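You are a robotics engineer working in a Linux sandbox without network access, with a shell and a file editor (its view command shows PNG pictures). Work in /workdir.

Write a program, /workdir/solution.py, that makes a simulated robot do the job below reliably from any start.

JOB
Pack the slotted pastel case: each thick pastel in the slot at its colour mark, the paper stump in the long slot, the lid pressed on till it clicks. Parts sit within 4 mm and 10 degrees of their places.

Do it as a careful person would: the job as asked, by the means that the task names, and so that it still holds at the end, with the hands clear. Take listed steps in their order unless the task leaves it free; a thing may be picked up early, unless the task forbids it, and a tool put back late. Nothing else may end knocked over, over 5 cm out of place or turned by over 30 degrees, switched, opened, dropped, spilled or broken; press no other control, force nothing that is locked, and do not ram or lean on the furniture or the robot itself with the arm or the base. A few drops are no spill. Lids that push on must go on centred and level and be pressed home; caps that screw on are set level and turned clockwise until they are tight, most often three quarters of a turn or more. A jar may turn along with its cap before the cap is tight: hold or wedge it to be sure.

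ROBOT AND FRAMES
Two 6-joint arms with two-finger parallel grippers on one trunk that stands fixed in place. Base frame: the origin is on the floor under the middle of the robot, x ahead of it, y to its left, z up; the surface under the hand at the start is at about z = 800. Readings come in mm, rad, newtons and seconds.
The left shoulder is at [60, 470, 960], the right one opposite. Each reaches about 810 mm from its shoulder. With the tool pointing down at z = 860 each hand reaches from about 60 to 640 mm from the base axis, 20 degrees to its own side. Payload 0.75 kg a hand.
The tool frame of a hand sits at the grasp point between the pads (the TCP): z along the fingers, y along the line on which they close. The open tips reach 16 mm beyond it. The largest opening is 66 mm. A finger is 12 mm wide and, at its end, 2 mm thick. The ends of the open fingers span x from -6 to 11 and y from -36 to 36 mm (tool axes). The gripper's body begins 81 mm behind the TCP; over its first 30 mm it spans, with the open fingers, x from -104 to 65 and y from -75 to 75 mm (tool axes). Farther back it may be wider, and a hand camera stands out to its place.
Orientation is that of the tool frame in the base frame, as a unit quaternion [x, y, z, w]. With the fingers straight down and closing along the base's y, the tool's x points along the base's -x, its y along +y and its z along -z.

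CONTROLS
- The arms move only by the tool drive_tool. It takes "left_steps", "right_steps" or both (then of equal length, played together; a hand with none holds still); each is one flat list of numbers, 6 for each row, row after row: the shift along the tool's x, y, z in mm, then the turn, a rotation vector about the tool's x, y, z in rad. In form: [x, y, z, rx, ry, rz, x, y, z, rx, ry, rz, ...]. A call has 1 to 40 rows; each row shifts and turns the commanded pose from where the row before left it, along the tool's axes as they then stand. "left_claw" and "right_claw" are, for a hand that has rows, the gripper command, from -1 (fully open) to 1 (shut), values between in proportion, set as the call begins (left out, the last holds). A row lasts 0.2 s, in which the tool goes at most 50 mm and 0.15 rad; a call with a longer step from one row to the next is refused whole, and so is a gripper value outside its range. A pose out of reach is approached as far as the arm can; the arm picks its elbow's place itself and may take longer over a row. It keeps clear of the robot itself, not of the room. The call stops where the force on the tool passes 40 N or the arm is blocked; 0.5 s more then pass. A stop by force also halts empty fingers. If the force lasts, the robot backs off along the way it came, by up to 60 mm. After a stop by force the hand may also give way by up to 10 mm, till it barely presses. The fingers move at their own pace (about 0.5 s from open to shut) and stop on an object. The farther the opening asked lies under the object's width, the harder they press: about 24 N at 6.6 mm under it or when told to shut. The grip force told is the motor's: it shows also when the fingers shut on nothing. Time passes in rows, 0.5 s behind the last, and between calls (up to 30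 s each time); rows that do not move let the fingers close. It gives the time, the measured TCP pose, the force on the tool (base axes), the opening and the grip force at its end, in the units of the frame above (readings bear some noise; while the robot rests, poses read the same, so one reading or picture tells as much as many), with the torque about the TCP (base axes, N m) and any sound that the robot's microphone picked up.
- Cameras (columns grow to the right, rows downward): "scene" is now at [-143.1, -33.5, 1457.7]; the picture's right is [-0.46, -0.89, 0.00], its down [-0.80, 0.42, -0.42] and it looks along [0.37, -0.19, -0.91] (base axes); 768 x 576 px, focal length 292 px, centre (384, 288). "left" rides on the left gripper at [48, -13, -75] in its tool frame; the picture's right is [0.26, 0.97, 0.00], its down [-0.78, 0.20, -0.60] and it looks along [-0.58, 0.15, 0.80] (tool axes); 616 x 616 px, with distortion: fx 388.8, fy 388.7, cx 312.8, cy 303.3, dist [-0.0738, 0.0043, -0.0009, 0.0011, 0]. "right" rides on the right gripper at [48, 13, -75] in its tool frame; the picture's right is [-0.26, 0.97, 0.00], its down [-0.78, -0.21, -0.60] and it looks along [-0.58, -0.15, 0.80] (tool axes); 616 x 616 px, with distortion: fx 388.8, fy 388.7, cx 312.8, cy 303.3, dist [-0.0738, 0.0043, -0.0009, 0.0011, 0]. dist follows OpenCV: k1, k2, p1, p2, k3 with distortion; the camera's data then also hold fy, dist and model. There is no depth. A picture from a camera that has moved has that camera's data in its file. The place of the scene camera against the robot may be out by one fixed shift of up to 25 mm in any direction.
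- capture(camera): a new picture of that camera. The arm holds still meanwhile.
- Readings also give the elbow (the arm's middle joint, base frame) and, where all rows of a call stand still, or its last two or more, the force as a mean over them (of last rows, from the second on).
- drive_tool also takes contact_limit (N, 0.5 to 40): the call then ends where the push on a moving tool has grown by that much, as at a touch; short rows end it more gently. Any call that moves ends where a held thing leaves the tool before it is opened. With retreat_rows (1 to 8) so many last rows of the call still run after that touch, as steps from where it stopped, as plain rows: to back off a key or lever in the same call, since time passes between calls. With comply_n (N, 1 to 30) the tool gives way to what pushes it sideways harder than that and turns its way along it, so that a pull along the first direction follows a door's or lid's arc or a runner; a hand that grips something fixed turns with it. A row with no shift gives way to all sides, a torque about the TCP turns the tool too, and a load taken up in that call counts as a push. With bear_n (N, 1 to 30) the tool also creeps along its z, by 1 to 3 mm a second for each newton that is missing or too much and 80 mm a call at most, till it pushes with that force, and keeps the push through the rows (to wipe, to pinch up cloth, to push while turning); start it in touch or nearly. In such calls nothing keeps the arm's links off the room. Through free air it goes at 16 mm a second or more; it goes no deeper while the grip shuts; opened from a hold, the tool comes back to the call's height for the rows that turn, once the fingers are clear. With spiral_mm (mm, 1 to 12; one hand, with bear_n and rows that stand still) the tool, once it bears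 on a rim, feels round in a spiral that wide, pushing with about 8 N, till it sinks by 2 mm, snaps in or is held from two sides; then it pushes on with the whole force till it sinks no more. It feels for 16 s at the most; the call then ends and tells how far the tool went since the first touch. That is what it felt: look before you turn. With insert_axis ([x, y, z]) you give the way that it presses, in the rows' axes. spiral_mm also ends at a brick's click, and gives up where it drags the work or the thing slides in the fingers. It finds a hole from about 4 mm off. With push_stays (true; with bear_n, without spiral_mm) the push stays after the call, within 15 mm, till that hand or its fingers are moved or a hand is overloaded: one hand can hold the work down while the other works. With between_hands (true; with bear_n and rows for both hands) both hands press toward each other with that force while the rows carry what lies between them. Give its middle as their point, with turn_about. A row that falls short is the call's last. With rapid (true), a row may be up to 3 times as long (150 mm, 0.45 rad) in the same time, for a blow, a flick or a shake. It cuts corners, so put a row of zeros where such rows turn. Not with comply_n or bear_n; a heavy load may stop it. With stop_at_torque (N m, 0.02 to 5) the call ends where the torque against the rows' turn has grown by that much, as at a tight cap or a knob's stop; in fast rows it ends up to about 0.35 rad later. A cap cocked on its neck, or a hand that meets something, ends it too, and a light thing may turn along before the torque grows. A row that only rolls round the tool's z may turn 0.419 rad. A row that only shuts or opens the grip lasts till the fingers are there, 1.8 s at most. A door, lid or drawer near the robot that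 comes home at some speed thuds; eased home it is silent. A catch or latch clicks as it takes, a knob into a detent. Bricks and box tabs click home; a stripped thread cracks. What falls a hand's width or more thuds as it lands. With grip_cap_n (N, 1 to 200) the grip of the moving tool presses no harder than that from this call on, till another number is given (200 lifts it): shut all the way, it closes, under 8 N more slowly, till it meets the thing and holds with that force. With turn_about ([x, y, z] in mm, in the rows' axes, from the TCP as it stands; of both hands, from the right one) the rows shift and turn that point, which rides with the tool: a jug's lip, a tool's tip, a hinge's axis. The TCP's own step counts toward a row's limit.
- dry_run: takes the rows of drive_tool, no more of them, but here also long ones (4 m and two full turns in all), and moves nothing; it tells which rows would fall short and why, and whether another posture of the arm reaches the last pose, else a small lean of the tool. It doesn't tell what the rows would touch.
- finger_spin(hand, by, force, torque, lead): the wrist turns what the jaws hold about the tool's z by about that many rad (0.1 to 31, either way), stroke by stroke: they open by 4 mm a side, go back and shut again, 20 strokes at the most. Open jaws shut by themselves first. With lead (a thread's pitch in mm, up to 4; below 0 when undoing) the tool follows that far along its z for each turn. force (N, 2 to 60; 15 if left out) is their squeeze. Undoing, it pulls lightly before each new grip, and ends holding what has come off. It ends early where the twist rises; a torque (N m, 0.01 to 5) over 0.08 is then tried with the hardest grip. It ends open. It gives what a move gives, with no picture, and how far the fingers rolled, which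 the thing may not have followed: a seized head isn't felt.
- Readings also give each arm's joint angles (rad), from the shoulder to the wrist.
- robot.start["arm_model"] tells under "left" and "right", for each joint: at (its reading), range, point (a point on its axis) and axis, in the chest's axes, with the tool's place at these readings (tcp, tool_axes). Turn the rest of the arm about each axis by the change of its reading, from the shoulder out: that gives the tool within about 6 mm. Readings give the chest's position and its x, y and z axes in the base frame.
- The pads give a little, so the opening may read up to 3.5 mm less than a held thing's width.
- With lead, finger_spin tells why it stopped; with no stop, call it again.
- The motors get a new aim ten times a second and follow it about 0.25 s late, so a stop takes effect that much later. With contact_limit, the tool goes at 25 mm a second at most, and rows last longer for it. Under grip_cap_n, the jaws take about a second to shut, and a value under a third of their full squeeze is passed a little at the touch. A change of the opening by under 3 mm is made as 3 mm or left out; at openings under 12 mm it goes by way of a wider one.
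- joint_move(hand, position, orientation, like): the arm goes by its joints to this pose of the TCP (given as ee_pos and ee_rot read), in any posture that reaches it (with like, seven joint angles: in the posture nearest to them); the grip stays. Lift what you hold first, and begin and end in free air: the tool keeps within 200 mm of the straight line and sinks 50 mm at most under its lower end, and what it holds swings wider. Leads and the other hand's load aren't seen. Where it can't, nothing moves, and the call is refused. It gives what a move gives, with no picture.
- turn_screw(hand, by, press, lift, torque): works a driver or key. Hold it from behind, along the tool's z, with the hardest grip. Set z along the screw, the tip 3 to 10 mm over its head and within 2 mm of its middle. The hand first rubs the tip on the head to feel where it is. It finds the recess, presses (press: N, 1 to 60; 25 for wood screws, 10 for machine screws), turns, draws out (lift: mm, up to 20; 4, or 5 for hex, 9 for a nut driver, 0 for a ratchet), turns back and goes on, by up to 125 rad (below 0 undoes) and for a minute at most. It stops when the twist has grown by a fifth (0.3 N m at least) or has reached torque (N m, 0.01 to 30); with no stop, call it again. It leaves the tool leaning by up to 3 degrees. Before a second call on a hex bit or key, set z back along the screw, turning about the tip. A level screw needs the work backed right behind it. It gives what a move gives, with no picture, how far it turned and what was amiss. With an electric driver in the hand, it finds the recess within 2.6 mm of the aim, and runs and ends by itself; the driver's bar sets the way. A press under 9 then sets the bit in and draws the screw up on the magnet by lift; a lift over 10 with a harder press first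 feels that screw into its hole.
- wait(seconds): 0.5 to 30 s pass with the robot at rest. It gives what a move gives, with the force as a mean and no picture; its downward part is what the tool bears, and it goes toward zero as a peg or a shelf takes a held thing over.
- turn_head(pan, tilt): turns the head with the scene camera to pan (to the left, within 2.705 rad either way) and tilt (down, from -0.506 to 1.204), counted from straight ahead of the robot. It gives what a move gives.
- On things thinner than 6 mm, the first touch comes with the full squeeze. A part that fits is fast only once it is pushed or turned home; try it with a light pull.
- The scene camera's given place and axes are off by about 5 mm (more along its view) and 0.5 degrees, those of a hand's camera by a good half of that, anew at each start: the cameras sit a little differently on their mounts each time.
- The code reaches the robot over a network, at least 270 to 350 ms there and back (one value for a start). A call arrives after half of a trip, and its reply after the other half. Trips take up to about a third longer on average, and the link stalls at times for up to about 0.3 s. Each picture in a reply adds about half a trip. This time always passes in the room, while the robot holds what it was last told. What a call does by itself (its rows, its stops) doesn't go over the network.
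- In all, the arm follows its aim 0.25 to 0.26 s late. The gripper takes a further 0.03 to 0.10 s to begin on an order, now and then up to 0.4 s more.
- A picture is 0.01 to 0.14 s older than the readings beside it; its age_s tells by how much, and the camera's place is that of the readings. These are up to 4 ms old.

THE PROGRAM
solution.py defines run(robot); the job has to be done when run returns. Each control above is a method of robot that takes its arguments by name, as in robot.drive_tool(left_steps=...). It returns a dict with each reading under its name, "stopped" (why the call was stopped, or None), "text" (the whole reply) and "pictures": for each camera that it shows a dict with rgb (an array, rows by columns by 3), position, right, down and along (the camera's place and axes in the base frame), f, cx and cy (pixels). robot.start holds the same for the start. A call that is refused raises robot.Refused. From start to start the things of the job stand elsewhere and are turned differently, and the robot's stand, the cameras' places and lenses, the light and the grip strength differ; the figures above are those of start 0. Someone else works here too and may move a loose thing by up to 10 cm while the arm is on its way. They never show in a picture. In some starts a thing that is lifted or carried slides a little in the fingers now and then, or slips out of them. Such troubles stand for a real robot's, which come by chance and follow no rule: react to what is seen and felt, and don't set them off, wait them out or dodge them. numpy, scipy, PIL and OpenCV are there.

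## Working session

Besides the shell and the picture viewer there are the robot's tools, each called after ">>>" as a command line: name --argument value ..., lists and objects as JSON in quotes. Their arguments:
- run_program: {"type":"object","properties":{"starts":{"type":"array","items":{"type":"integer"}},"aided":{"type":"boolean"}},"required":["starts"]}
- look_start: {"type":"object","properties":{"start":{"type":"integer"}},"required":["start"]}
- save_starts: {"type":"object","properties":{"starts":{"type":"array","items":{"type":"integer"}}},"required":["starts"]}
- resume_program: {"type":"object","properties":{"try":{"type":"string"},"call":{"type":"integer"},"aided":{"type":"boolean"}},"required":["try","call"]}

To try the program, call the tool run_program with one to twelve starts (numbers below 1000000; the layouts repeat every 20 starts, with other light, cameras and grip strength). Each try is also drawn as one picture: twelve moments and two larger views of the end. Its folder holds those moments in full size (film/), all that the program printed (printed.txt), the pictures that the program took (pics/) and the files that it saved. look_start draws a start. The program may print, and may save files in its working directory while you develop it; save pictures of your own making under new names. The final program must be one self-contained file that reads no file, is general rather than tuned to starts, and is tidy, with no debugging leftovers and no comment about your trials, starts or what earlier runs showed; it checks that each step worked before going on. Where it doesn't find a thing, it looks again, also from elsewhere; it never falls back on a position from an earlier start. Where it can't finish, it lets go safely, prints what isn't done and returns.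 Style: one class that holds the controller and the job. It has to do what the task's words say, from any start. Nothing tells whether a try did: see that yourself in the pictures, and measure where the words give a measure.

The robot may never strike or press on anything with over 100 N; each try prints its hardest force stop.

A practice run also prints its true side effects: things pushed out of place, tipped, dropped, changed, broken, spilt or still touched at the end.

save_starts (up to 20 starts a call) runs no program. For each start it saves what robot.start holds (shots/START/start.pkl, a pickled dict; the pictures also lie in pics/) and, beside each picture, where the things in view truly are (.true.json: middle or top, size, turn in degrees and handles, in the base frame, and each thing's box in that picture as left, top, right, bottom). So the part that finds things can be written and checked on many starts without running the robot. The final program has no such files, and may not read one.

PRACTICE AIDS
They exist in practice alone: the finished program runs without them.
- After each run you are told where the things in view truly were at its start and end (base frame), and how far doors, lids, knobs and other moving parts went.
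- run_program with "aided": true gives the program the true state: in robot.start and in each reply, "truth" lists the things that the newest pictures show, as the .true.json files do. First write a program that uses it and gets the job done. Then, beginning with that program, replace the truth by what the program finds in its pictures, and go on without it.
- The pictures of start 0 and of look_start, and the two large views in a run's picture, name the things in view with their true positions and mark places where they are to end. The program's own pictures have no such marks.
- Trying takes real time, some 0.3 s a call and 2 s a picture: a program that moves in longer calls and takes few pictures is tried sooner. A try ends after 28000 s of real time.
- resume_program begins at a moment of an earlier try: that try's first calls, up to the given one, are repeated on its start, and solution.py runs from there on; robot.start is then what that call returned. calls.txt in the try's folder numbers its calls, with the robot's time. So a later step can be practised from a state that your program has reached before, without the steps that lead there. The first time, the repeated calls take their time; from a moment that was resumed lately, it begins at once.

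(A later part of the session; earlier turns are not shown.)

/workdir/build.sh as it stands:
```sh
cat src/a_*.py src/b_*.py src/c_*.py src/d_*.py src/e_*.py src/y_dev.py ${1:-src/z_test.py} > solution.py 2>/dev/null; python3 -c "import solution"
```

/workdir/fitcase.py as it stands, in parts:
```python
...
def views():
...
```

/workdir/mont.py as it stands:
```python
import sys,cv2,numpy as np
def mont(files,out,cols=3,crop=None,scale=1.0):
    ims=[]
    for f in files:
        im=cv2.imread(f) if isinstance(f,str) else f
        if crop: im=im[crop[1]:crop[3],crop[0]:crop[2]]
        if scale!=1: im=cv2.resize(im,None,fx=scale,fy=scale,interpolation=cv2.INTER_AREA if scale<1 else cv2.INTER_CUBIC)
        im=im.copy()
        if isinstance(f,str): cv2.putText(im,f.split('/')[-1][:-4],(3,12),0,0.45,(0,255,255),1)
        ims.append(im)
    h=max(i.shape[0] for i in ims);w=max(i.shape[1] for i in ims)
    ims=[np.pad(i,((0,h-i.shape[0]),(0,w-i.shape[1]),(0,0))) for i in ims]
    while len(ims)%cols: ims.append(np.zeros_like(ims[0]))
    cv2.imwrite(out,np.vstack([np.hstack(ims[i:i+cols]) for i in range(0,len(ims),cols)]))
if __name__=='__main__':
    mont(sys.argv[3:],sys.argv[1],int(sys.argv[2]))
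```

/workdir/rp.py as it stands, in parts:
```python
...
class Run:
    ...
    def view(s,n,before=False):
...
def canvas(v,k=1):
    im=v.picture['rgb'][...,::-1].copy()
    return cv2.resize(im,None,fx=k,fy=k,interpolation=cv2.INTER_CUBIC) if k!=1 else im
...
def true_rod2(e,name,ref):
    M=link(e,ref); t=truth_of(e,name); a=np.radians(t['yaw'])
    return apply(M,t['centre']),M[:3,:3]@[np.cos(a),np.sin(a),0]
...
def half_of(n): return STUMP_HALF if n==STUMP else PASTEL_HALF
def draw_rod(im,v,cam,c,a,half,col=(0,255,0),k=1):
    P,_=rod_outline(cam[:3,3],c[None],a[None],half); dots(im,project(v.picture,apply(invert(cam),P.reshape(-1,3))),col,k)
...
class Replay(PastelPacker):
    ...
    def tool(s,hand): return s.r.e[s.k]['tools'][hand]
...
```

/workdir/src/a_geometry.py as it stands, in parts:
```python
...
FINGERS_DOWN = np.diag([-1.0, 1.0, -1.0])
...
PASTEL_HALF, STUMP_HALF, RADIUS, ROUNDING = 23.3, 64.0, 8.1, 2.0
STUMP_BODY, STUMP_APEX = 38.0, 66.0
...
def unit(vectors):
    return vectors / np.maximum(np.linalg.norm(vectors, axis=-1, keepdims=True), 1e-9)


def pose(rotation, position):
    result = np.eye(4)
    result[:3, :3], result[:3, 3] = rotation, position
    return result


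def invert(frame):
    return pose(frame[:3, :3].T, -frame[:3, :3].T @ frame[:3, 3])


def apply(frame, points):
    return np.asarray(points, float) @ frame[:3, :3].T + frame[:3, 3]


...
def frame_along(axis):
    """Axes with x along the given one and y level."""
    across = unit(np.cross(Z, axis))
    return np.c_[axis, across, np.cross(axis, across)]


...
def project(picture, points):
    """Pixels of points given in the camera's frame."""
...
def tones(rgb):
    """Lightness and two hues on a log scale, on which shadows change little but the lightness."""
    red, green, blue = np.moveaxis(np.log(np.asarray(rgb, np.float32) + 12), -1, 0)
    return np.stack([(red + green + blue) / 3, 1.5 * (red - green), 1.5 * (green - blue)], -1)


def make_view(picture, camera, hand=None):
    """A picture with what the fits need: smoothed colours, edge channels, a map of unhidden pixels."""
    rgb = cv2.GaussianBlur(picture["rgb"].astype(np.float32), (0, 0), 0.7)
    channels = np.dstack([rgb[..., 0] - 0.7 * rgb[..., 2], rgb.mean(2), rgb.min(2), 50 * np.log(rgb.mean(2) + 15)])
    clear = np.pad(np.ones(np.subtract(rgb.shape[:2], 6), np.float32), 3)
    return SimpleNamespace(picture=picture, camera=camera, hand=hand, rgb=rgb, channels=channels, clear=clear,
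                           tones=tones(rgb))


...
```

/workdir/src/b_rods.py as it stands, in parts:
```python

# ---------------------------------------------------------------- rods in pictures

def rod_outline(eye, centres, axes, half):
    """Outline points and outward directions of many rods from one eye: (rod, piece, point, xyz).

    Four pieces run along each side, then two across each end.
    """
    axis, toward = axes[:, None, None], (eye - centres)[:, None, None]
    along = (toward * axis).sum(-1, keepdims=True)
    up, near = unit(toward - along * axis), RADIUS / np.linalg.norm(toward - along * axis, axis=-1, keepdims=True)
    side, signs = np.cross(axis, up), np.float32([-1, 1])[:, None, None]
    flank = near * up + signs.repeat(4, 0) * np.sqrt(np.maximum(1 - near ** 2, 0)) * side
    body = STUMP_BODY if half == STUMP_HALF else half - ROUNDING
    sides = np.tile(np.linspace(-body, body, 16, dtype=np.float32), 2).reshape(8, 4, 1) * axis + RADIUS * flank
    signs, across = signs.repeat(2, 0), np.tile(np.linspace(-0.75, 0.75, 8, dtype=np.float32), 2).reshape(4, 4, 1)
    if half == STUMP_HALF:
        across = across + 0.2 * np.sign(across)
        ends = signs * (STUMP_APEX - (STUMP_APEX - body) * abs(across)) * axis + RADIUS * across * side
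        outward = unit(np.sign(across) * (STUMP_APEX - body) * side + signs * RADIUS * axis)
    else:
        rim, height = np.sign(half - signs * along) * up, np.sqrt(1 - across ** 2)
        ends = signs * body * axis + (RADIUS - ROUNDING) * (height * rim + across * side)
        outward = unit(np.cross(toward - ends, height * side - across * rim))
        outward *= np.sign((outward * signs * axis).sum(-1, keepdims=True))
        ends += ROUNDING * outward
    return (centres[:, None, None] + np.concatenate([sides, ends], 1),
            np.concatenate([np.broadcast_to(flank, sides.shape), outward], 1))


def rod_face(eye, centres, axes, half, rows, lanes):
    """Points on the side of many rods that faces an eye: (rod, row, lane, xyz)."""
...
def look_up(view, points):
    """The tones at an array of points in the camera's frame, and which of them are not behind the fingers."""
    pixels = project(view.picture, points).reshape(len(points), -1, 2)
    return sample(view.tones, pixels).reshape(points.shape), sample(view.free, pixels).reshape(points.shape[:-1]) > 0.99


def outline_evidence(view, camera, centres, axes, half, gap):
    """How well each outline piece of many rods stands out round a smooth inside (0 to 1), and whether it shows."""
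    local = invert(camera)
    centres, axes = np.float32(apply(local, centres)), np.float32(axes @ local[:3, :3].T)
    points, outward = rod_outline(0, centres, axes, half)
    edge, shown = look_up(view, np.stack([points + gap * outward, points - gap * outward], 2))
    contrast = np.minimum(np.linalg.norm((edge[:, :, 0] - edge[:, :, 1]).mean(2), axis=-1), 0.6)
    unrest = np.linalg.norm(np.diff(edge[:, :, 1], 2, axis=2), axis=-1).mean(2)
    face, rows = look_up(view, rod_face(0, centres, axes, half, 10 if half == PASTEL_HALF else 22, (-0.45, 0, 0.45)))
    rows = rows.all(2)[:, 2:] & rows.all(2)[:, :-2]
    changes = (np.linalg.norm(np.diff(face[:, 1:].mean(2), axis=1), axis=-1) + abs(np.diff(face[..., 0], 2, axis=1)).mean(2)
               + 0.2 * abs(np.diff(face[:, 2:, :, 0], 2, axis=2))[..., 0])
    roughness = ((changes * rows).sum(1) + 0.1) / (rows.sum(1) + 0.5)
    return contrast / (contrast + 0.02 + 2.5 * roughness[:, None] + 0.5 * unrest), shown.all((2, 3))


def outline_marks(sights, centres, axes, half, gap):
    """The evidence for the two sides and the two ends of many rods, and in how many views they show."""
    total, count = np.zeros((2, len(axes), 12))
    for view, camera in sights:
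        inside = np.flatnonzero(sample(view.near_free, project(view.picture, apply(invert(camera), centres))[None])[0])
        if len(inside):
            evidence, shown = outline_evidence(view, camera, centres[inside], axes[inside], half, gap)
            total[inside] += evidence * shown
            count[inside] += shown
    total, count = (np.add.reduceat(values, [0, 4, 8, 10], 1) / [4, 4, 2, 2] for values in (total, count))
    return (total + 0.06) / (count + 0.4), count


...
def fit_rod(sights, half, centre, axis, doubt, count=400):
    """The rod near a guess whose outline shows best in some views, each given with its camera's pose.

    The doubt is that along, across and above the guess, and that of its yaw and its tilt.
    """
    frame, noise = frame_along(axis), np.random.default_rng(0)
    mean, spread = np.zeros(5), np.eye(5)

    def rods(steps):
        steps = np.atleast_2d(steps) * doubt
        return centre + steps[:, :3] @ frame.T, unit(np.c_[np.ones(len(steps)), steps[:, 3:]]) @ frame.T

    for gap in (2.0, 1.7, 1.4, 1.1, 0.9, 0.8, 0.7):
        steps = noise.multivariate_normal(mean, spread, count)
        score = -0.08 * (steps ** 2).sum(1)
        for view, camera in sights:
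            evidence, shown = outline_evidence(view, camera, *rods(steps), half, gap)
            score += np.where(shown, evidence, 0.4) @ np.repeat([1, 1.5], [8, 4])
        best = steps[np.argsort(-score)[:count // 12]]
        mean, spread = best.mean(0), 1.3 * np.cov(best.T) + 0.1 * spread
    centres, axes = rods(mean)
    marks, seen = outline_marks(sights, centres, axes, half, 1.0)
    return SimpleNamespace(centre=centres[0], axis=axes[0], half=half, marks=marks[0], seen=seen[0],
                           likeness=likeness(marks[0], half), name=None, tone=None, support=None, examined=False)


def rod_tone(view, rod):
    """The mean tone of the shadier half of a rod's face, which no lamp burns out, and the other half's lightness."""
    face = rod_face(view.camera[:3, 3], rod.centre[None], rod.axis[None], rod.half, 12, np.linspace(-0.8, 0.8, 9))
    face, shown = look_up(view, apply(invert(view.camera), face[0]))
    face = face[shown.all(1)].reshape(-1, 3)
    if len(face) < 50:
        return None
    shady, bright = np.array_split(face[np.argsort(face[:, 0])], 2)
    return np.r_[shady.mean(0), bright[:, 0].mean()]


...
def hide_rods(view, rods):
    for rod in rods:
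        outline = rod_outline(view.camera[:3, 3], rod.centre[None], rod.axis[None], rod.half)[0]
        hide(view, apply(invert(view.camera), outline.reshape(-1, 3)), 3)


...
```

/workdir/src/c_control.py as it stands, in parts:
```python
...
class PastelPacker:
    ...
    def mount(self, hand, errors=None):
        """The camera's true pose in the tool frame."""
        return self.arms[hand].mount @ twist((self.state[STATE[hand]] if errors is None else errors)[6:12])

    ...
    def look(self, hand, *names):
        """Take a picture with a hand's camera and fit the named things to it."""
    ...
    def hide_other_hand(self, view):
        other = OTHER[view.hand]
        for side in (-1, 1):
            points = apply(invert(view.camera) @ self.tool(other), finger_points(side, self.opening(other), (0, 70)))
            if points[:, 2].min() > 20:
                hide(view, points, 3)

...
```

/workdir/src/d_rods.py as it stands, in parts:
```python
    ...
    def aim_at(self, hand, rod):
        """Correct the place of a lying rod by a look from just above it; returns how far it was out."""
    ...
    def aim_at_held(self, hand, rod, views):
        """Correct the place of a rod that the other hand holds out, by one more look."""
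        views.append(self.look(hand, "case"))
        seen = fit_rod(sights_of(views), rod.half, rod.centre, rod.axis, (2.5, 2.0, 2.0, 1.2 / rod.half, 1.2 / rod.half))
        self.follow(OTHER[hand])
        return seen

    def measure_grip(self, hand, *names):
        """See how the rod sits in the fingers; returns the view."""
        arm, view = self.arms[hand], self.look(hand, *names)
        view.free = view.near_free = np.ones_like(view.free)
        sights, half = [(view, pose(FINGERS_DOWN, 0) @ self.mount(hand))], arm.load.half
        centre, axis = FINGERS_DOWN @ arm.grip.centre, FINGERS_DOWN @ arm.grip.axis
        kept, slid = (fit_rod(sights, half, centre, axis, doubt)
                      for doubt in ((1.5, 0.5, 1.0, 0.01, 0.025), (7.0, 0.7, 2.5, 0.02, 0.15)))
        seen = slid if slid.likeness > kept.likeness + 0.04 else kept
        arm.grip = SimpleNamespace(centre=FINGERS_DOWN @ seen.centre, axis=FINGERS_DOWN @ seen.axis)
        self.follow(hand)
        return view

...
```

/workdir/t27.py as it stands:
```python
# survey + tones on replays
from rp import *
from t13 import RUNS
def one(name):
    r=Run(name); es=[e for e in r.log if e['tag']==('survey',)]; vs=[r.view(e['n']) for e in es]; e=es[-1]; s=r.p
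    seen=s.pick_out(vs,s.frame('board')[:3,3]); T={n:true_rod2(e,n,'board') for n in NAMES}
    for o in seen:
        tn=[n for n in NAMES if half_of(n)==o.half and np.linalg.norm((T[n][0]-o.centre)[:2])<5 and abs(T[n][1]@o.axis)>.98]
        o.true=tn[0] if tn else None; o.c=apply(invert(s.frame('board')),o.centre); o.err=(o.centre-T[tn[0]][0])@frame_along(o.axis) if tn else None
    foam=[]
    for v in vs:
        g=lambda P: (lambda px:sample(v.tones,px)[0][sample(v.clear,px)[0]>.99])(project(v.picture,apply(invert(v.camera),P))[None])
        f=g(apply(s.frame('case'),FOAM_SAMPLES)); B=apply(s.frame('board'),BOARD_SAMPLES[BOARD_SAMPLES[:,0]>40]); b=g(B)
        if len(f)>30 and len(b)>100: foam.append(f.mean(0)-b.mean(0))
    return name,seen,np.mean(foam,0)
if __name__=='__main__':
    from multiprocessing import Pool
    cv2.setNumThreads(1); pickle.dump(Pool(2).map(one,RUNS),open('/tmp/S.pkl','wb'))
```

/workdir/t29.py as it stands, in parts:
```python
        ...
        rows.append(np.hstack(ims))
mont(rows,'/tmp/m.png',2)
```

```bash
cd /workdir && cat > t31.py <<'E'
from rp import *
def one(name):
    r=Run(name); p=r.p; out=[]; rng=np.random.default_rng(1); views=[]
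    for e in r.log:
        if not e['tag'] or e['tag'][0] not in('aim','grip','pass'): continue
        kind,n=e['tag']; h=e['hand']; v=r.view(e['n']); p.look=lambda *a:v; p.follow=lambda h:None
        p.tool=lambda h:e['tools'][h]; p.opening=lambda h:16
        p.rods=[SimpleNamespace(**dict(x,support=None)) for x in e['rods']]; rod=[x for x in p.rods if x.name==n][0]
        p.hide_other_hand(v); v.free=v.clear.copy(); hide_rods(v,p.rods)
        ref='board' if kind=='aim' or not e['names'] else 'case'
        c,a=true_rod2(e,n,ref); a=a*np.sign(a[0]); F=frame_along(a)
        if kind=='aim':
            rod.centre=c+rng.normal(0,1,3)*[1.5,1.5,.5]; rod.axis=a
            try: p.aim_at(h,rod); out.append((kind,name,e['n'],n,(rod.centre-c)@F,0))
            except Setback: out.append(('lost',name,e['n'],n,np.zeros(3),0))
        if kind=='grip':
            g=e['grips'][h]; arm=p.arms[h]; arm.load=rod
            for k,shift in(('grip',0),('slid',rng.choice([-9,9]))):
                arm.grip=SimpleNamespace(centre=g['centre']+shift*g['axis'],axis=g['axis']); e0=(apply(v.tool,g['centre'])-c)@F
                p.measure_grip(h); out.append((k,name,e['n'],n,(apply(v.tool,arm.grip.centre)-c)@F,np.arcsin(np.cross(g['axis'],arm.grip.axis)[1])))
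            out.append(('grip0',name,e['n'],n,e0,0))
        if kind=='pass':
            if len(views)==2 or (views and views[0].n!=e['n']-1): views=[]
            rod.centre=c+rng.normal(0,1.3,3)
            seen=p.aim_at_held(h,rod,views); out.append(('pass%d'%len(views),name,e['n'],n,(seen.centre-c)@v.tool[:3,:3],0))
    return out
if __name__=='__main__':
    from multiprocessing import Pool
    cv2.setNumThreads(1); O=sum(Pool(2).map(one,('009_start50','009_start55','009_start56','009_start57'),1),[])
    for kind in('aim','lost','grip0','grip','slid','pass1','pass2'):
        L=[o for o in O if o[0]==kind]
        if not L: continue
        E=np.array([o[4] for o in L]); print(kind,len(L),'mean',E.mean(0),'sd',E.std(0),'tilt',np.round(np.std([o[5] for o in L]),3),[(o[1][-2:],o[2],o[3],o[4].round().tolist()) for o in L if abs(o[4]).max()>3.5 or kind=='lost'][:9])
E
OMP_NUM_THREADS=1 timeout 550 python3 t31.py
```

```text
aim 55 mean [ 0.4 -0.1 -0.2] sd [1.1 0.8 0.5] tilt 0.0 []
grip0 140 mean [0.2 0.4 0.8] sd [1.4 0.9 1.5] tilt 0.0 [('55', 40, 'teal', [6.0, 0.0, 1.0]), ('55', 41, 'teal', [7.0, 1.0, 1.0]), ('55', 44, 'teal', [6.0, 1.0, -4.0]), ('55', 52, 'blue', [-0.0, 1.0, -4.0]), ('55', 60, 'black', [0.0, -4.0, 3.0]), ('55', 75, 'yellow', [-1.0, -0.0, -4.0]), ('56', 44, 'blue', [-4.0, 1.0, 2.0]), ('56', 73, 'pink', [-3.0, 1.0, 4.0]), ('57', 46, 'blue', [1.0, -0.0, 4.0])]
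grip 140 mean [0.1 0.2 0.5] sd [7.1 0.9 2.2] tilt 0.205 [('50', 29, 'white', [8.0, -0.0, 2.0]), ('50', 32, 'grey', [-10.0, 1.0, 0.0]), ('50', 39, 'teal', [-12.0, 0.0, 2.0]), ('50', 47, 'purple', [8.0, -1.0, 1.0]), ('50', 51, 'purple', [-5.0, -0.0, -1.0]), ('50', 61, 'cream', [11.0, 1.0, 1.0]), ('50', 65, 'yellow', [8.0, -0.0, 1.0]), ('50', 69, 'yellow', [-9.0, -1.0, -4.0]), ('50', 72, 'pink', [4.0, -1.0, 5.0])]
slid 140 mean [0.5 0.2 0.4] sd [7.  0.9 2.1] tilt 0.173 [('50', 29, 'white', [9.0, -0.0, 2.0]), ('50', 32, 'grey', [-11.0, 1.0, 1.0]), ('50', 33, 'grey', [-4.0, 0.0, 2.0]), ('50', 47, 'purple', [11.0, -1.0, -1.0]), ('50', 51, 'purple', [-5.0, 0.0, 0.0]), ('50', 58, 'black', [-10.0, -0.0, -1.0]), ('50', 61, 'cream', [22.0, 0.0, 1.0]), ('50', 65, 'yellow', [7.0, -0.0, 2.0]), ('50', 72, 'pink', [4.0, -1.0, 4.0])]
pass1 38 mean [-0.5  0.   1. ] sd [1.2 0.8 1.3] tilt 0.0 []
pass2 38 mean [-0.8 -0.   1.4] sd [1.3 0.9 1.3] tilt 0.0 [('50', 103, 'stump', [-4.0, -1.0, 2.0]), ('57', 35, 'grey', [-2.0, -1.0, 4.0]), ('57', 75, 'pink', [-1.0, -0.0, 4.0]), ('57', 89, 'red', [0.0, -1.0, 4.0])]
```

```bash
cd /workdir && cat > t32.py <<'E'
from rp import *
ims=[]
for a in sys.argv[1:]:
  name,ns=a.split(':'); r=Run(name); p=r.p
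  for k in map(int,ns.split(',')):
    e=r.e[k]; n=e['tag'][1]; h=e['hand']; v=r.view(k); p.look=lambda *a:v; p.follow=lambda h:None
    g=e['grips'][h]; arm=p.arms[h]; arm.load=SimpleNamespace(half=half_of(n),name=n,tone=None); arm.grip=SimpleNamespace(**g); p.measure_grip(h)
    im=canvas(v,2); draw_rod(im,v,p.mount(h),g['centre'],g['axis'],half_of(n),(0,255,0),2); draw_rod(im,v,p.mount(h),arm.grip.centre,arm.grip.axis,half_of(n),(0,0,255),2)
    q=project(v.picture,apply(invert(p.mount(h)),g['centre'])); im=cv2.getRectSubPix(im,(300,520),tuple(map(float,q*2))); cv2.putText(im,f'{name[-2:]} {k} {n}',(3,14),0,.55,(0,255,255)); ims.append(im)
mont(ims,'/tmp/m.png',6)
E
python3 t32.py 009_start50:29,32,39,47,61,65,69,58 009_start55:40,44,60 009_start56:44
```

```text
(no output)
```

View /tmp/m.png

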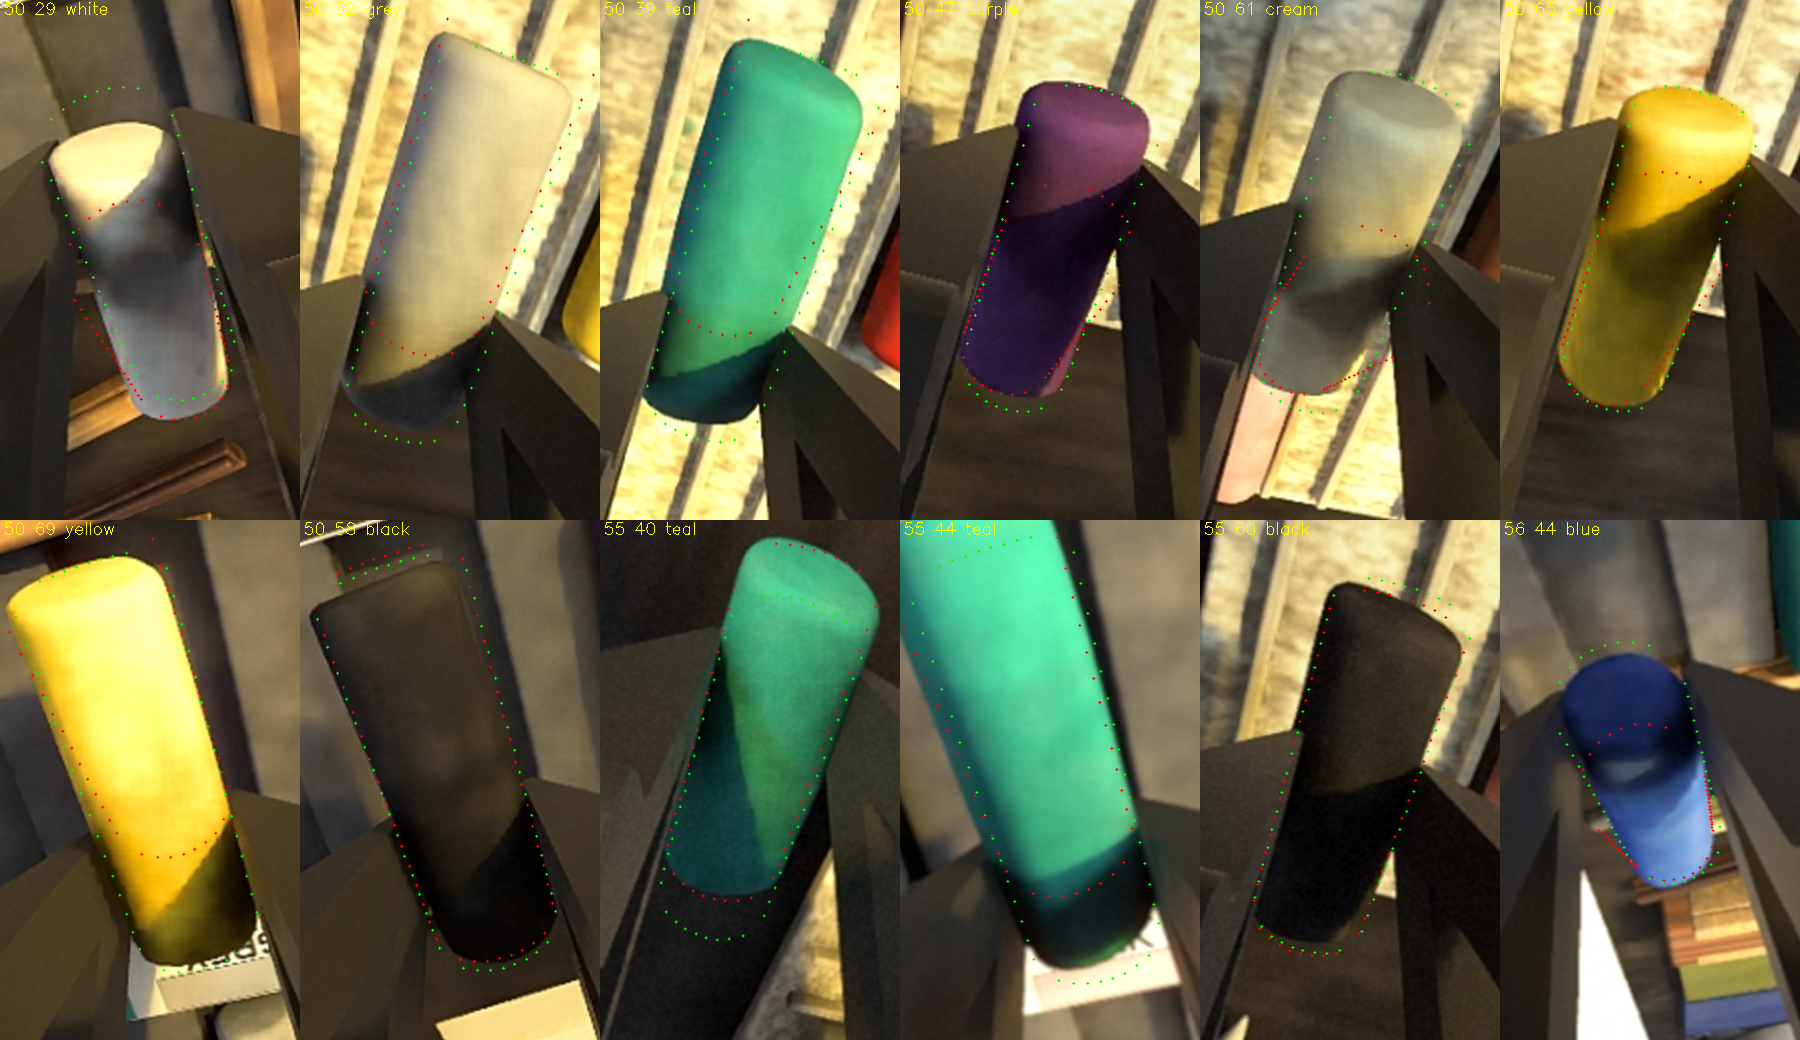

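```bash
cd /workdir && python3 - <<'E'
b=open('src/b_rods.py').read()
old=b[b.index("def outline_evidence"):b.index("def outline_marks")]
b=b.replace(old,'''def roughness(view, centres, axes, half):
    """How uneven the faces of many rods, given in the camera's frame, look."""
    face, rows = look_up(view, rod_face(0, centres, axes, half, 10 if half == PASTEL_HALF else 22, (-0.45, 0, 0.45)))
    rows = rows.all(2)[:, 2:] & rows.all(2)[:, :-2]
    changes = (np.linalg.norm(np.diff(face[:, 1:].mean(2), axis=1), axis=-1) + abs(np.diff(face[..., 0], 2, axis=1)).mean(2)
               + 0.2 * abs(np.diff(face[:, 2:, :, 0], 2, axis=2))[..., 0])
    return ((changes * rows).sum(1) + 0.1) / (rows.sum(1) + 0.5)


def outline_evidence(view, camera, centres, axes, half, gap):
    """How well each outline piece of many rods stands out round a smooth inside (0 to 1), and whether it shows.

    On a held rod the fingers cast their shadows, so there the inside is not judged.
    """
    local = invert(camera)
    centres, axes = np.float32(apply(local, centres)), np.float32(axes @ local[:3, :3].T)
    points, outward = rod_outline(0, centres, axes, half)
    edge, shown = look_up(view, np.stack([points + gap * outward, points - gap * outward], 2))
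    contrast = np.minimum(np.linalg.norm((edge[:, :, 0] - edge[:, :, 1]).mean(2), axis=-1), 0.6)
    unrest = 0.5 * np.linalg.norm(np.diff(edge[:, :, 1], 2, axis=2), axis=-1).mean(2)
    unrest += 0.08 if view.of_held else 2.5 * roughness(view, centres, axes, half)[:, None]
    return contrast / (contrast + 0.02 + unrest), shown.all((2, 3))


''')
open('src/b_rods.py','w').write(b)
a=open('src/a_geometry.py').read()
a=a.replace("                           tones=tones(rgb))","                           tones=tones(rgb), of_held=False)")
open('src/a_geometry.py','w').write(a)
d=open('src/d_rods.py').read()
d=d.replace("""        view.free = view.near_free = np.ones_like(view.free)
""","""        view.free = view.near_free = np.ones_like(view.free)
        view.of_held = True
""").replace("(7.0, 0.7, 2.5, 0.02, 0.15)","(6.0, 0.7, 2.0, 0.02, 0.08)")
open('src/d_rods.py','w').write(d)
E
./build.sh src/z_none.py; OMP_NUM_THREADS=1 timeout 550 python3 t31.py | grep -E "^(grip|slid) "
```

```text
grip 140 mean [ 0.4  0.1 -0. ] sd [1.5 0.8 1.3] tilt 0.031 [('50', 104, 'stump', [6.0, -0.0, -3.0]), ('55', 52, 'blue', [1.0, 1.0, -4.0]), ('55', 61, 'black', [-4.0, 0.0, 2.0]), ('55', 75, 'yellow', [1.0, -1.0, -4.0]), ('55', 89, 'orange', [1.0, -0.0, -4.0]), ('55', 100, 'stump', [8.0, 2.0, 2.0]), ('55', 101, 'stump', [8.0, -0.0, -0.0])]
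slid 140 mean [ 0.2  0.1 -0.1] sd [3.1 0.8 1.8] tilt 0.049 [('50', 29, 'white', [4.0, 0.0, -1.0]), ('50', 43, 'teal', [-8.0, 0.0, -2.0]), ('50', 51, 'purple', [-5.0, -0.0, 1.0]), ('50', 90, 'red', [4.0, 0.0, -2.0]), ('50', 100, 'stump', [-7.0, 1.0, 4.0]), ('50', 104, 'stump', [7.0, -0.0, -4.0]), ('55', 52, 'blue', [2.0, 0.0, -4.0]), ('55', 57, 'purple', [-5.0, 1.0, 3.0]), ('55', 61, 'black', [-6.0, 0.0, 3.0])]
```

```bash
cd /workdir && sed -i 's/im=cv2.getRectSubPix(im,(300,520),tuple(map(float,q\*2)))/im=cv2.getRectSubPix(im,(300,520),tuple(map(float,q*2))) if n!="stump" else im[:900,400:900]/' t32.py && python3 t32.py 009_start50:100,104 009_start55:100,101 && cp /tmp/m.png /tmp/m2.png && python3 -c "
import cv2;i=cv2.imread('/tmp/m.png')[:,:2000];cv2.imwrite('/tmp/m.png',cv2.resize(i,None,fx=.8,fy=.8,interpolation=cv2.INTER_AREA))"
```

```text
(no output)
```

View /tmp/m.png

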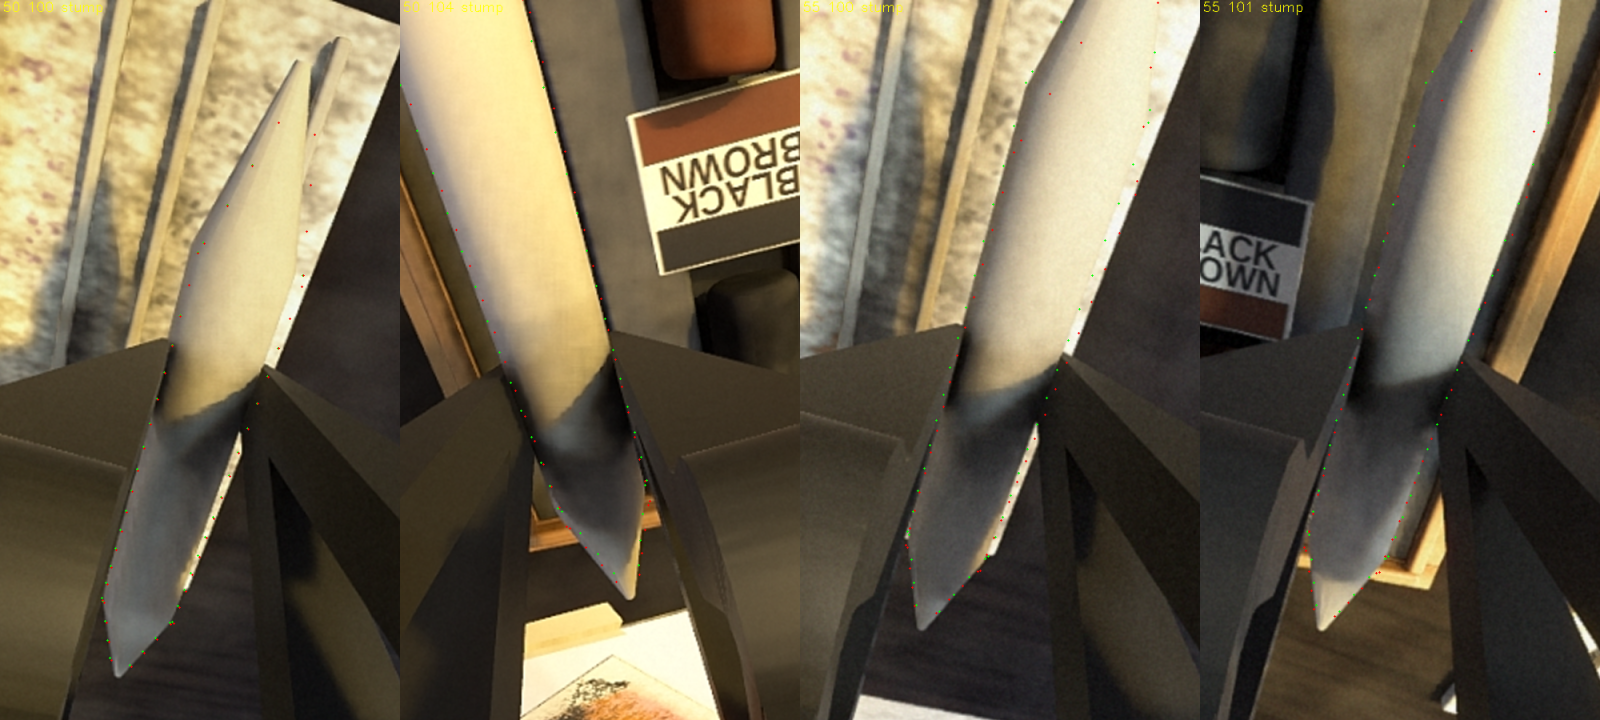

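```bash
cd /workdir && python3 - <<'E'
b=open('src/b_rods.py').read()
b=b.replace("""            score += np.where(shown, evidence, 0.4) @ np.repeat([1, 1.5], [8, 4])
""","""            usual = (evidence * shown).sum(0) / np.maximum(shown.sum(0), 1)
            score += np.where(shown, evidence, usual) @ (PIECE_WEIGHTS * (shown.mean(0) > 0.7))
""")
b=b.replace('''# ---------------------------------------------------------------- rods in pictures
''','''# ---------------------------------------------------------------- rods in pictures

PIECE_WEIGHTS = np.repeat([1, 1.5], [8, 4])

''')
b=b.replace('''def rod_tone(view, rod):''','''def fit_held_rod(view, camera, half, centre, axis):
    """The rod in the fingers: about where it was, unless its outline clearly shows that it has slid."""
    fits = [fit_rod([(view, camera)], half, centre, axis, (1.5, 0.5, 1.0, 0.01, 0.025))]
    fits += [fit_rod([(view, camera)], half, centre + slide * axis, axis, (2.0, 0.6, 1.5, 0.01, 0.06), 250)
             for slide in (0, -5, 5, -10, 10, -15, 15)]
    centres, axes = (np.array([getattr(fit, part) for fit in fits]) for part in ("centre", "axis"))
    evidence, shown = outline_evidence(view, camera, centres, axes, half, 0.5)
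    gain = ((evidence - evidence[0]) * (shown & shown[0])) @ PIECE_WEIGHTS
    gain[1:] -= 0.7 + 0.04 * np.linalg.norm(centres[1:] - centre, axis=1)
    return fits[gain.argmax()]


def rod_tone(view, rod):''')
open('src/b_rods.py','w').write(b)
d=open('src/d_rods.py').read()
old=d[d.index("        sights, half = [(view, pose("):d.index("        arm.grip = SimpleNamespace(centre=FINGERS_DOWN @ seen.centre")]
d=d.replace(old,"""        seen = fit_held_rod(view, pose(FINGERS_DOWN, 0) @ self.mount(hand), arm.load.half,
                            FINGERS_DOWN @ arm.grip.centre, FINGERS_DOWN @ arm.grip.axis)
""")
open('src/d_rods.py','w').write(d)
E
./build.sh src/z_none.py; time OMP_NUM_THREADS=1 timeout 570 python3 t31.py | grep -vE "^(grip0) "
```

```text
aim 55 mean [ 0.4 -0.1 -0.2] sd [1.1 0.8 0.5] tilt 0.0 []
grip 140 mean [0.2 0.1 0. ] sd [1.6 0.8 1.6] tilt 0.043 [('55', 52, 'blue', [1.0, 1.0, -4.0]), ('55', 61, 'black', [-6.0, -0.0, 4.0]), ('55', 75, 'yellow', [1.0, -1.0, -4.0]), ('55', 89, 'orange', [1.0, -0.0, -4.0]), ('55', 97, 'brown', [-4.0, 0.0, 4.0]), ('56', 62, 'cream', [-4.0, 0.0, 3.0]), ('56', 97, 'stump', [6.0, 1.0, 1.0]), ('57', 47, 'blue', [-7.0, 1.0, 6.0]), ('57', 68, 'yellow', [-2.0, 1.0, 4.0])]
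slid 140 mean [ 0.1  0.1 -0. ] sd [3.2 0.9 1.8] tilt 0.044 [('50', 43, 'teal', [-8.0, 0.0, -2.0]), ('50', 51, 'purple', [-5.0, -0.0, 1.0]), ('50', 58, 'black', [-10.0, 0.0, 1.0]), ('50', 72, 'pink', [8.0, -1.0, 1.0]), ('50', 90, 'red', [4.0, 0.0, -2.0]), ('50', 100, 'stump', [-7.0, 1.0, 4.0]), ('50', 104, 'stump', [7.0, -0.0, -4.0]), ('55', 52, 'blue', [2.0, 0.0, -4.0]), ('55', 57, 'purple', [-5.0, 1.0, 3.0])]
pass1 38 mean [-0.7  0.1  1.2] sd [1.1 0.8 1.1] tilt 0.0 []
pass2 38 mean [-0.8 -0.1  1.3] sd [1.2 0.9 1.3] tilt 0.0 [('50', 103, 'stump', [-4.0, -0.0, 2.0]), ('57', 35, 'grey', [-2.0, -1.0, 4.0]), ('57', 75, 'pink', [-1.0, -0.0, 4.0]), ('57', 89, 'red', [0.0, -1.0, 4.0])]
real	0m26.925s
user	0m52.406s
sys	0m0.208s
```

```bash
cd /workdir && sed -i 's/ if n!="stump" else im\[:900,400:900\]//' t32.py && python3 t32.py 009_start55:61,97,52,75 009_start56:62,97 009_start57:47,68,58,61 009_start50:43,72
```

```text
(no output)
```

View /tmp/m.png

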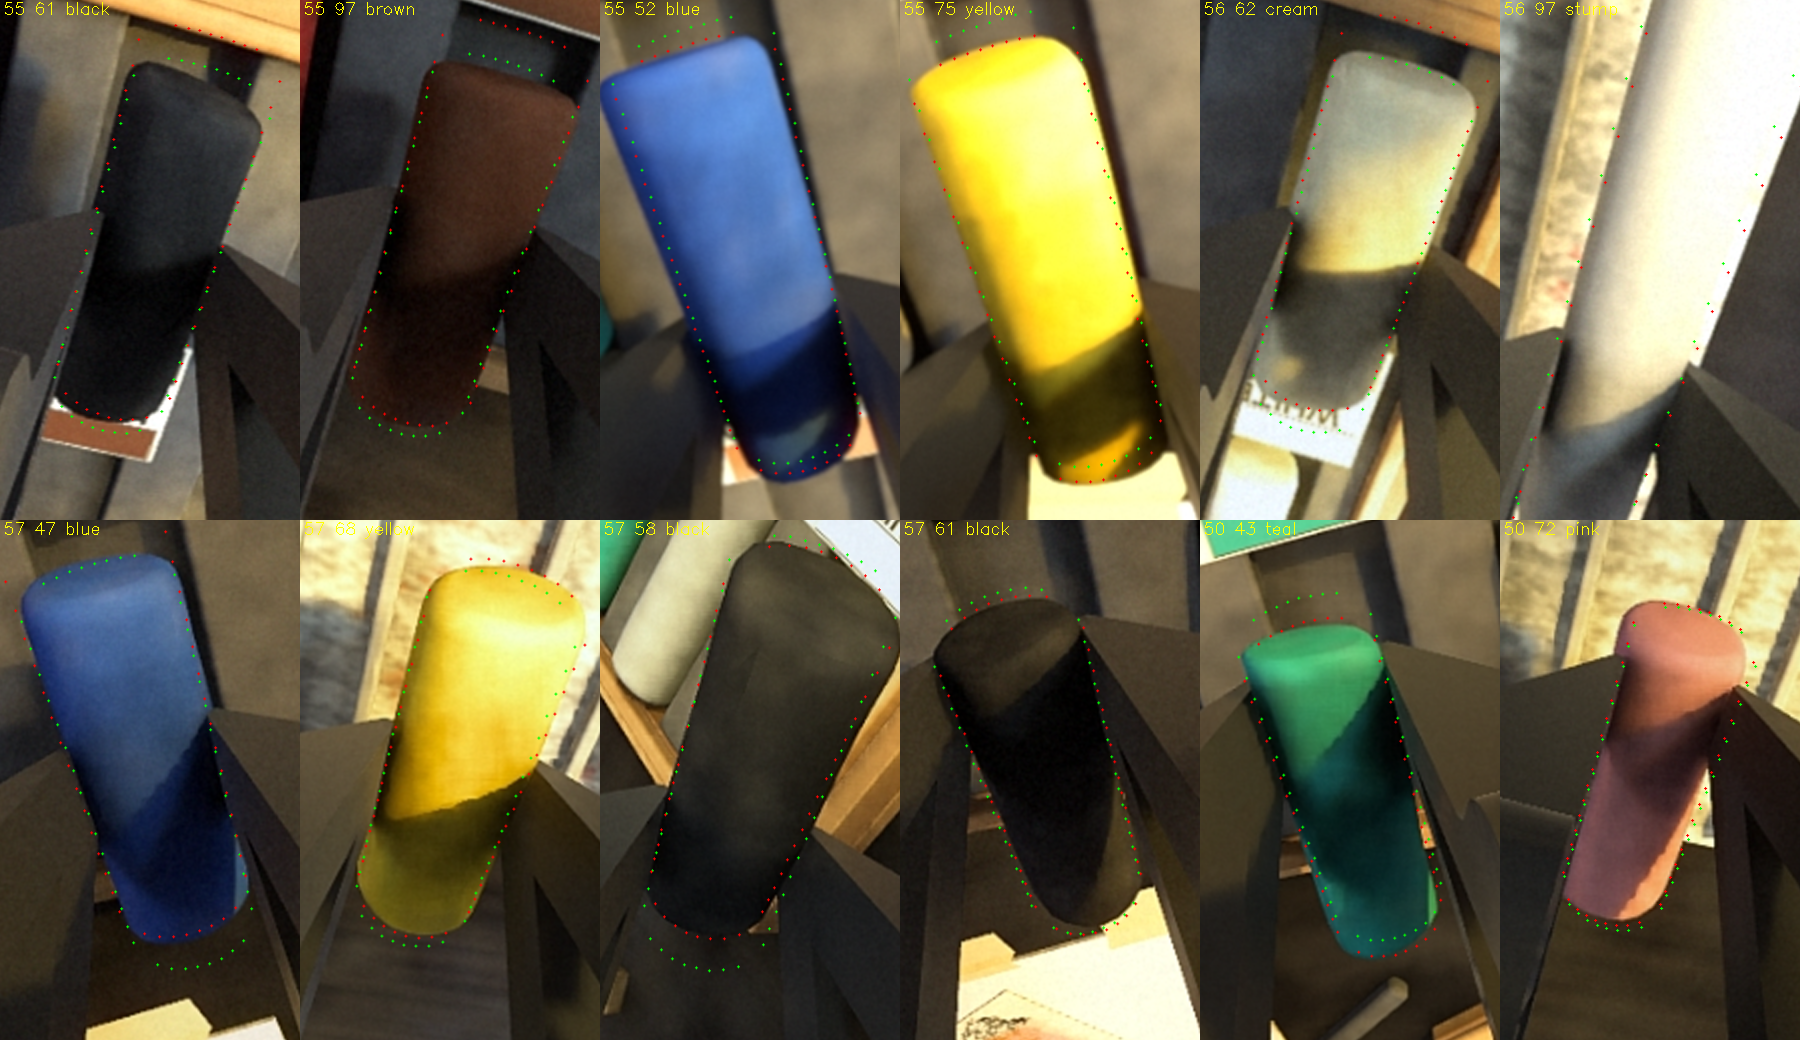

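```bash
cd /workdir && python3 - <<'E'
b=open('src/b_rods.py').read()
b=b.replace("""    On a held rod the fingers cast their shadows, so there the inside is not judged.
""","""    On a held rod the fingers cast their shadows, so there the inside only has to match the view's palette.
""")
b=b.replace("""    unrest += 0.08 if view.of_held else 2.5 * roughness(view, centres, axes, half)[:, None]
""","""    if view.palette is None:
        unrest += 2.5 * roughness(view, centres, axes, half)[:, None]
    else:
        deeper = look_up(view, points - (gap + 0.7) * outward)[0].mean(2)
        unrest += 0.05 + 3 * np.linalg.norm((deeper[:, :, None] - view.palette) * [0.5, 1, 1], axis=-1).min(2)
""")
old=b[b.index("    fits = [fit_rod([(view, camera)], half, centre, axis, (1.5"):b.index("    centres, axes = (np.array([getattr")]
b=b.replace(old,"""    face = rod_face(camera[:3, 3], centre[None], axis[None], 0.75 * half, 8, (-0.7, -0.35, 0, 0.35, 0.7))
    view.free = view.near_free = np.ones_like(view.free)
    view.palette = look_up(view, apply(invert(camera), face))[0].reshape(-1, 3)
    fits = [fit_rod([(view, camera)], half, centre, axis, (1.5, 0.5, 0.8, 0.01, 0.02))]
    fits += [fit_rod([(view, camera)], half, centre + slide * axis, axis, (2.0, 0.5, 0.8, 0.01, 0.05), 250)
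             for slide in (0, -5, 5, -10, 10, -15, 15)]
""")
open('src/b_rods.py','w').write(b)
a=open('src/a_geometry.py').read()
a=a.replace("of_held=False","palette=None")
open('src/a_geometry.py','w').write(a)
d=open('src/d_rods.py').read()
d=d.replace("""        view.free = view.near_free = np.ones_like(view.free)
        view.of_held = True
""","")
open('src/d_rods.py','w').write(d)
E
./build.sh src/z_none.py; OMP_NUM_THREADS=1 timeout 570 python3 t31.py | grep -E "^(grip|slid) "
```

```text
grip 140 mean [0.1 0.1 0.2] sd [1.8 0.8 1.3] tilt 0.043 [('55', 36, 'grey', [-15.0, 0.0, -1.0]), ('55', 44, 'teal', [2.0, 1.0, -4.0]), ('55', 61, 'black', [-4.0, 0.0, 2.0]), ('55', 75, 'yellow', [1.0, 0.0, -4.0]), ('56', 97, 'stump', [8.0, 0.0, 0.0])]
slid 140 mean [0.1 0.2 0.3] sd [4.7 0.8 1.6] tilt 0.041 [('50', 29, 'white', [4.0, -0.0, -1.0]), ('50', 40, 'teal', [11.0, 1.0, -0.0]), ('50', 51, 'purple', [-5.0, 0.0, 0.0]), ('50', 58, 'black', [-5.0, -0.0, 1.0]), ('50', 61, 'cream', [24.0, 0.0, 2.0]), ('50', 83, 'orange', [-10.0, 1.0, -2.0]), ('50', 100, 'stump', [-7.0, 1.0, 3.0]), ('55', 36, 'grey', [-12.0, -0.0, -2.0]), ('55', 44, 'teal', [2.0, 1.0, -4.0])]
```

```bash
cd /workdir && python3 - <<'E'
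b=open('src/b_rods.py').read()
b=b.replace("""        deeper = look_up(view, points - (gap + 0.7) * outward)[0].mean(2)
        unrest += 0.05 + 3 * np.linalg.norm((deeper[:, :, None] - view.palette) * [0.5, 1, 1], axis=-1).min(2)
""","""        inside, outside = (np.linalg.norm((look_up(view, points + step * outward)[0].mean(2)[:, :, None] - view.palette)
                                          * [0.5, 1, 1], axis=-1).min(2) for step in (-gap - 0.7, gap + 0.7))
        contrast, unrest = np.minimum(contrast, 0.1 + 3 * outside), unrest + 0.05 + 2 * inside
""")
b=b.replace("""    gain = ((evidence - evidence[0]) * (shown & shown[0])) @ PIECE_WEIGHTS
""","""    gain = np.where(shown, evidence, 0.3) - np.where(shown[0], evidence[0], 0.6)
    gain = np.where(shown & shown[0], gain, np.minimum(gain, 0) * (shown | shown[0])) @ PIECE_WEIGHTS
""")
open('src/b_rods.py','w').write(b)
E
sed -i 's/rng.choice(\[-9,9\])/rng.choice([-7,7])/' t31.py
./build.sh src/z_none.py; OMP_NUM_THREADS=1 timeout 570 python3 t31.py | grep -E "^(grip|slid) "
```

```text
grip 140 mean [0.2 0.1 0.2] sd [1.2 0.8 1.4] tilt 0.043 [('55', 44, 'teal', [2.0, 0.0, -4.0]), ('55', 60, 'black', [2.0, -4.0, 2.0]), ('55', 61, 'black', [-4.0, -0.0, 2.0]), ('55', 75, 'yellow', [2.0, 0.0, -4.0]), ('56', 97, 'stump', [6.0, 0.0, 1.0])]
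slid 140 mean [0.2 0.2 0.3] sd [2.5 0.8 1.5] tilt 0.04 [('50', 51, 'purple', [-5.0, 0.0, 1.0]), ('50', 58, 'black', [-5.0, -0.0, 1.0]), ('55', 44, 'teal', [2.0, 0.0, -4.0]), ('55', 52, 'blue', [2.0, 1.0, -5.0]), ('55', 61, 'black', [-4.0, 0.0, 2.0]), ('55', 75, 'yellow', [2.0, -0.0, -4.0]), ('55', 89, 'orange', [1.0, 0.0, -4.0]), ('55', 100, 'stump', [8.0, 1.0, 1.0]), ('55', 101, 'stump', [6.0, -0.0, 1.0])]
```

```bash
cd /workdir && python3 - <<'E'
b=open('src/b_rods.py').read()
old=b[b.index("        across = across + 0.2"):b.index("    else:\n        rim, height")]
b=b.replace(old,"""        width, taper = abs(across) + 0.15, STUMP_APEX - body
        rise = np.clip((STUMP_APEX - signs * along) * near / taper, -0.9, 0.9)
        radial = rise * up + np.sign(across) * np.sqrt(1 - rise ** 2) * side
        ends = signs * (STUMP_APEX - taper * width) * axis + RADIUS * width * radial
        outward = unit(taper * radial + signs * RADIUS * axis) * np.ones_like(width)
""")
open('src/b_rods.py','w').write(b)
E
./build.sh src/z_none.py; sed "s/if not e\['tag'\] or/if not e['tag'] or e['tag'][-1]!='stump' or/; s/if abs(o\[4\]).max()>3.5 or kind=='lost'\]\[:9\]/if abs(o[4]).max()>2.5]/" t31.py > t33.py; OMP_NUM_THREADS=1 timeout 570 python3 t33.py;  OMP_NUM_THREADS=1 timeout 550 python3 t27.py && python3 t28.py | sed 's/weak.*//; s/false.*\] S/S/'
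```

```text
aim 4 mean [-0.   0.4 -0. ] sd [0.6 0.8 0.3] tilt 0.0 []
grip0 11 mean [-0.2  0.   0.4] sd [1.3 0.5 1.1] tilt 0.0 []
grip 11 mean [ 0.5 -0.   0.2] sd [3.  0.7 1. ] tilt 0.033 [('56', 97, 'stump', [9.0, 1.0, 0.0])]
slid 11 mean [ 3.7  0.  -0. ] sd [3.2 0.7 1.2] tilt 0.048 [('50', 100, 'stump', [10.0, 1.0, 2.0]), ('50', 104, 'stump', [1.0, -0.0, -3.0]), ('55', 100, 'stump', [4.0, 1.0, 1.0]), ('55', 101, 'stump', [5.0, -0.0, 0.0]), ('56', 97, 'stump', [8.0, 1.0, 0.0]), ('56', 98, 'stump', [5.0, -1.0, -2.0])]
pass1 3 mean [0.2 0.2 1.5] sd [1.  0.7 0.3] tilt 0.0 []
pass2 3 mean [-1.2  0.2  0.6] sd [1.  1.1 0.7] tilt 0.0 []multiprocessing.pool.RemoteTraceback: 
"""
Traceback (most recent call last):
  File "/workdir/t27.py", line 6, in one
    seen=s.pick_out(vs,s.frame('board')[:3,3]); T={n:true_rod2(e,n,'board') for n in NAMES}
TypeError: PastelPacker.pick_out() missing 2 required positional arguments: 'with_case' and 'names'
"""

The above exception was the direct cause of the following exception:

Traceback (most recent call last):
  File "/workdir/t27.py", line 18, in <module>
    cv2.setNumThreads(1); pickle.dump(Pool(2).map(one,RUNS),open('/tmp/S.pkl','wb'))
                                      ~~~~~~~~~~~^^^^^^^^^^
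TypeError: PastelPacker.pick_out() missing 2 required positional arguments: 'with_case' and 'names'
```

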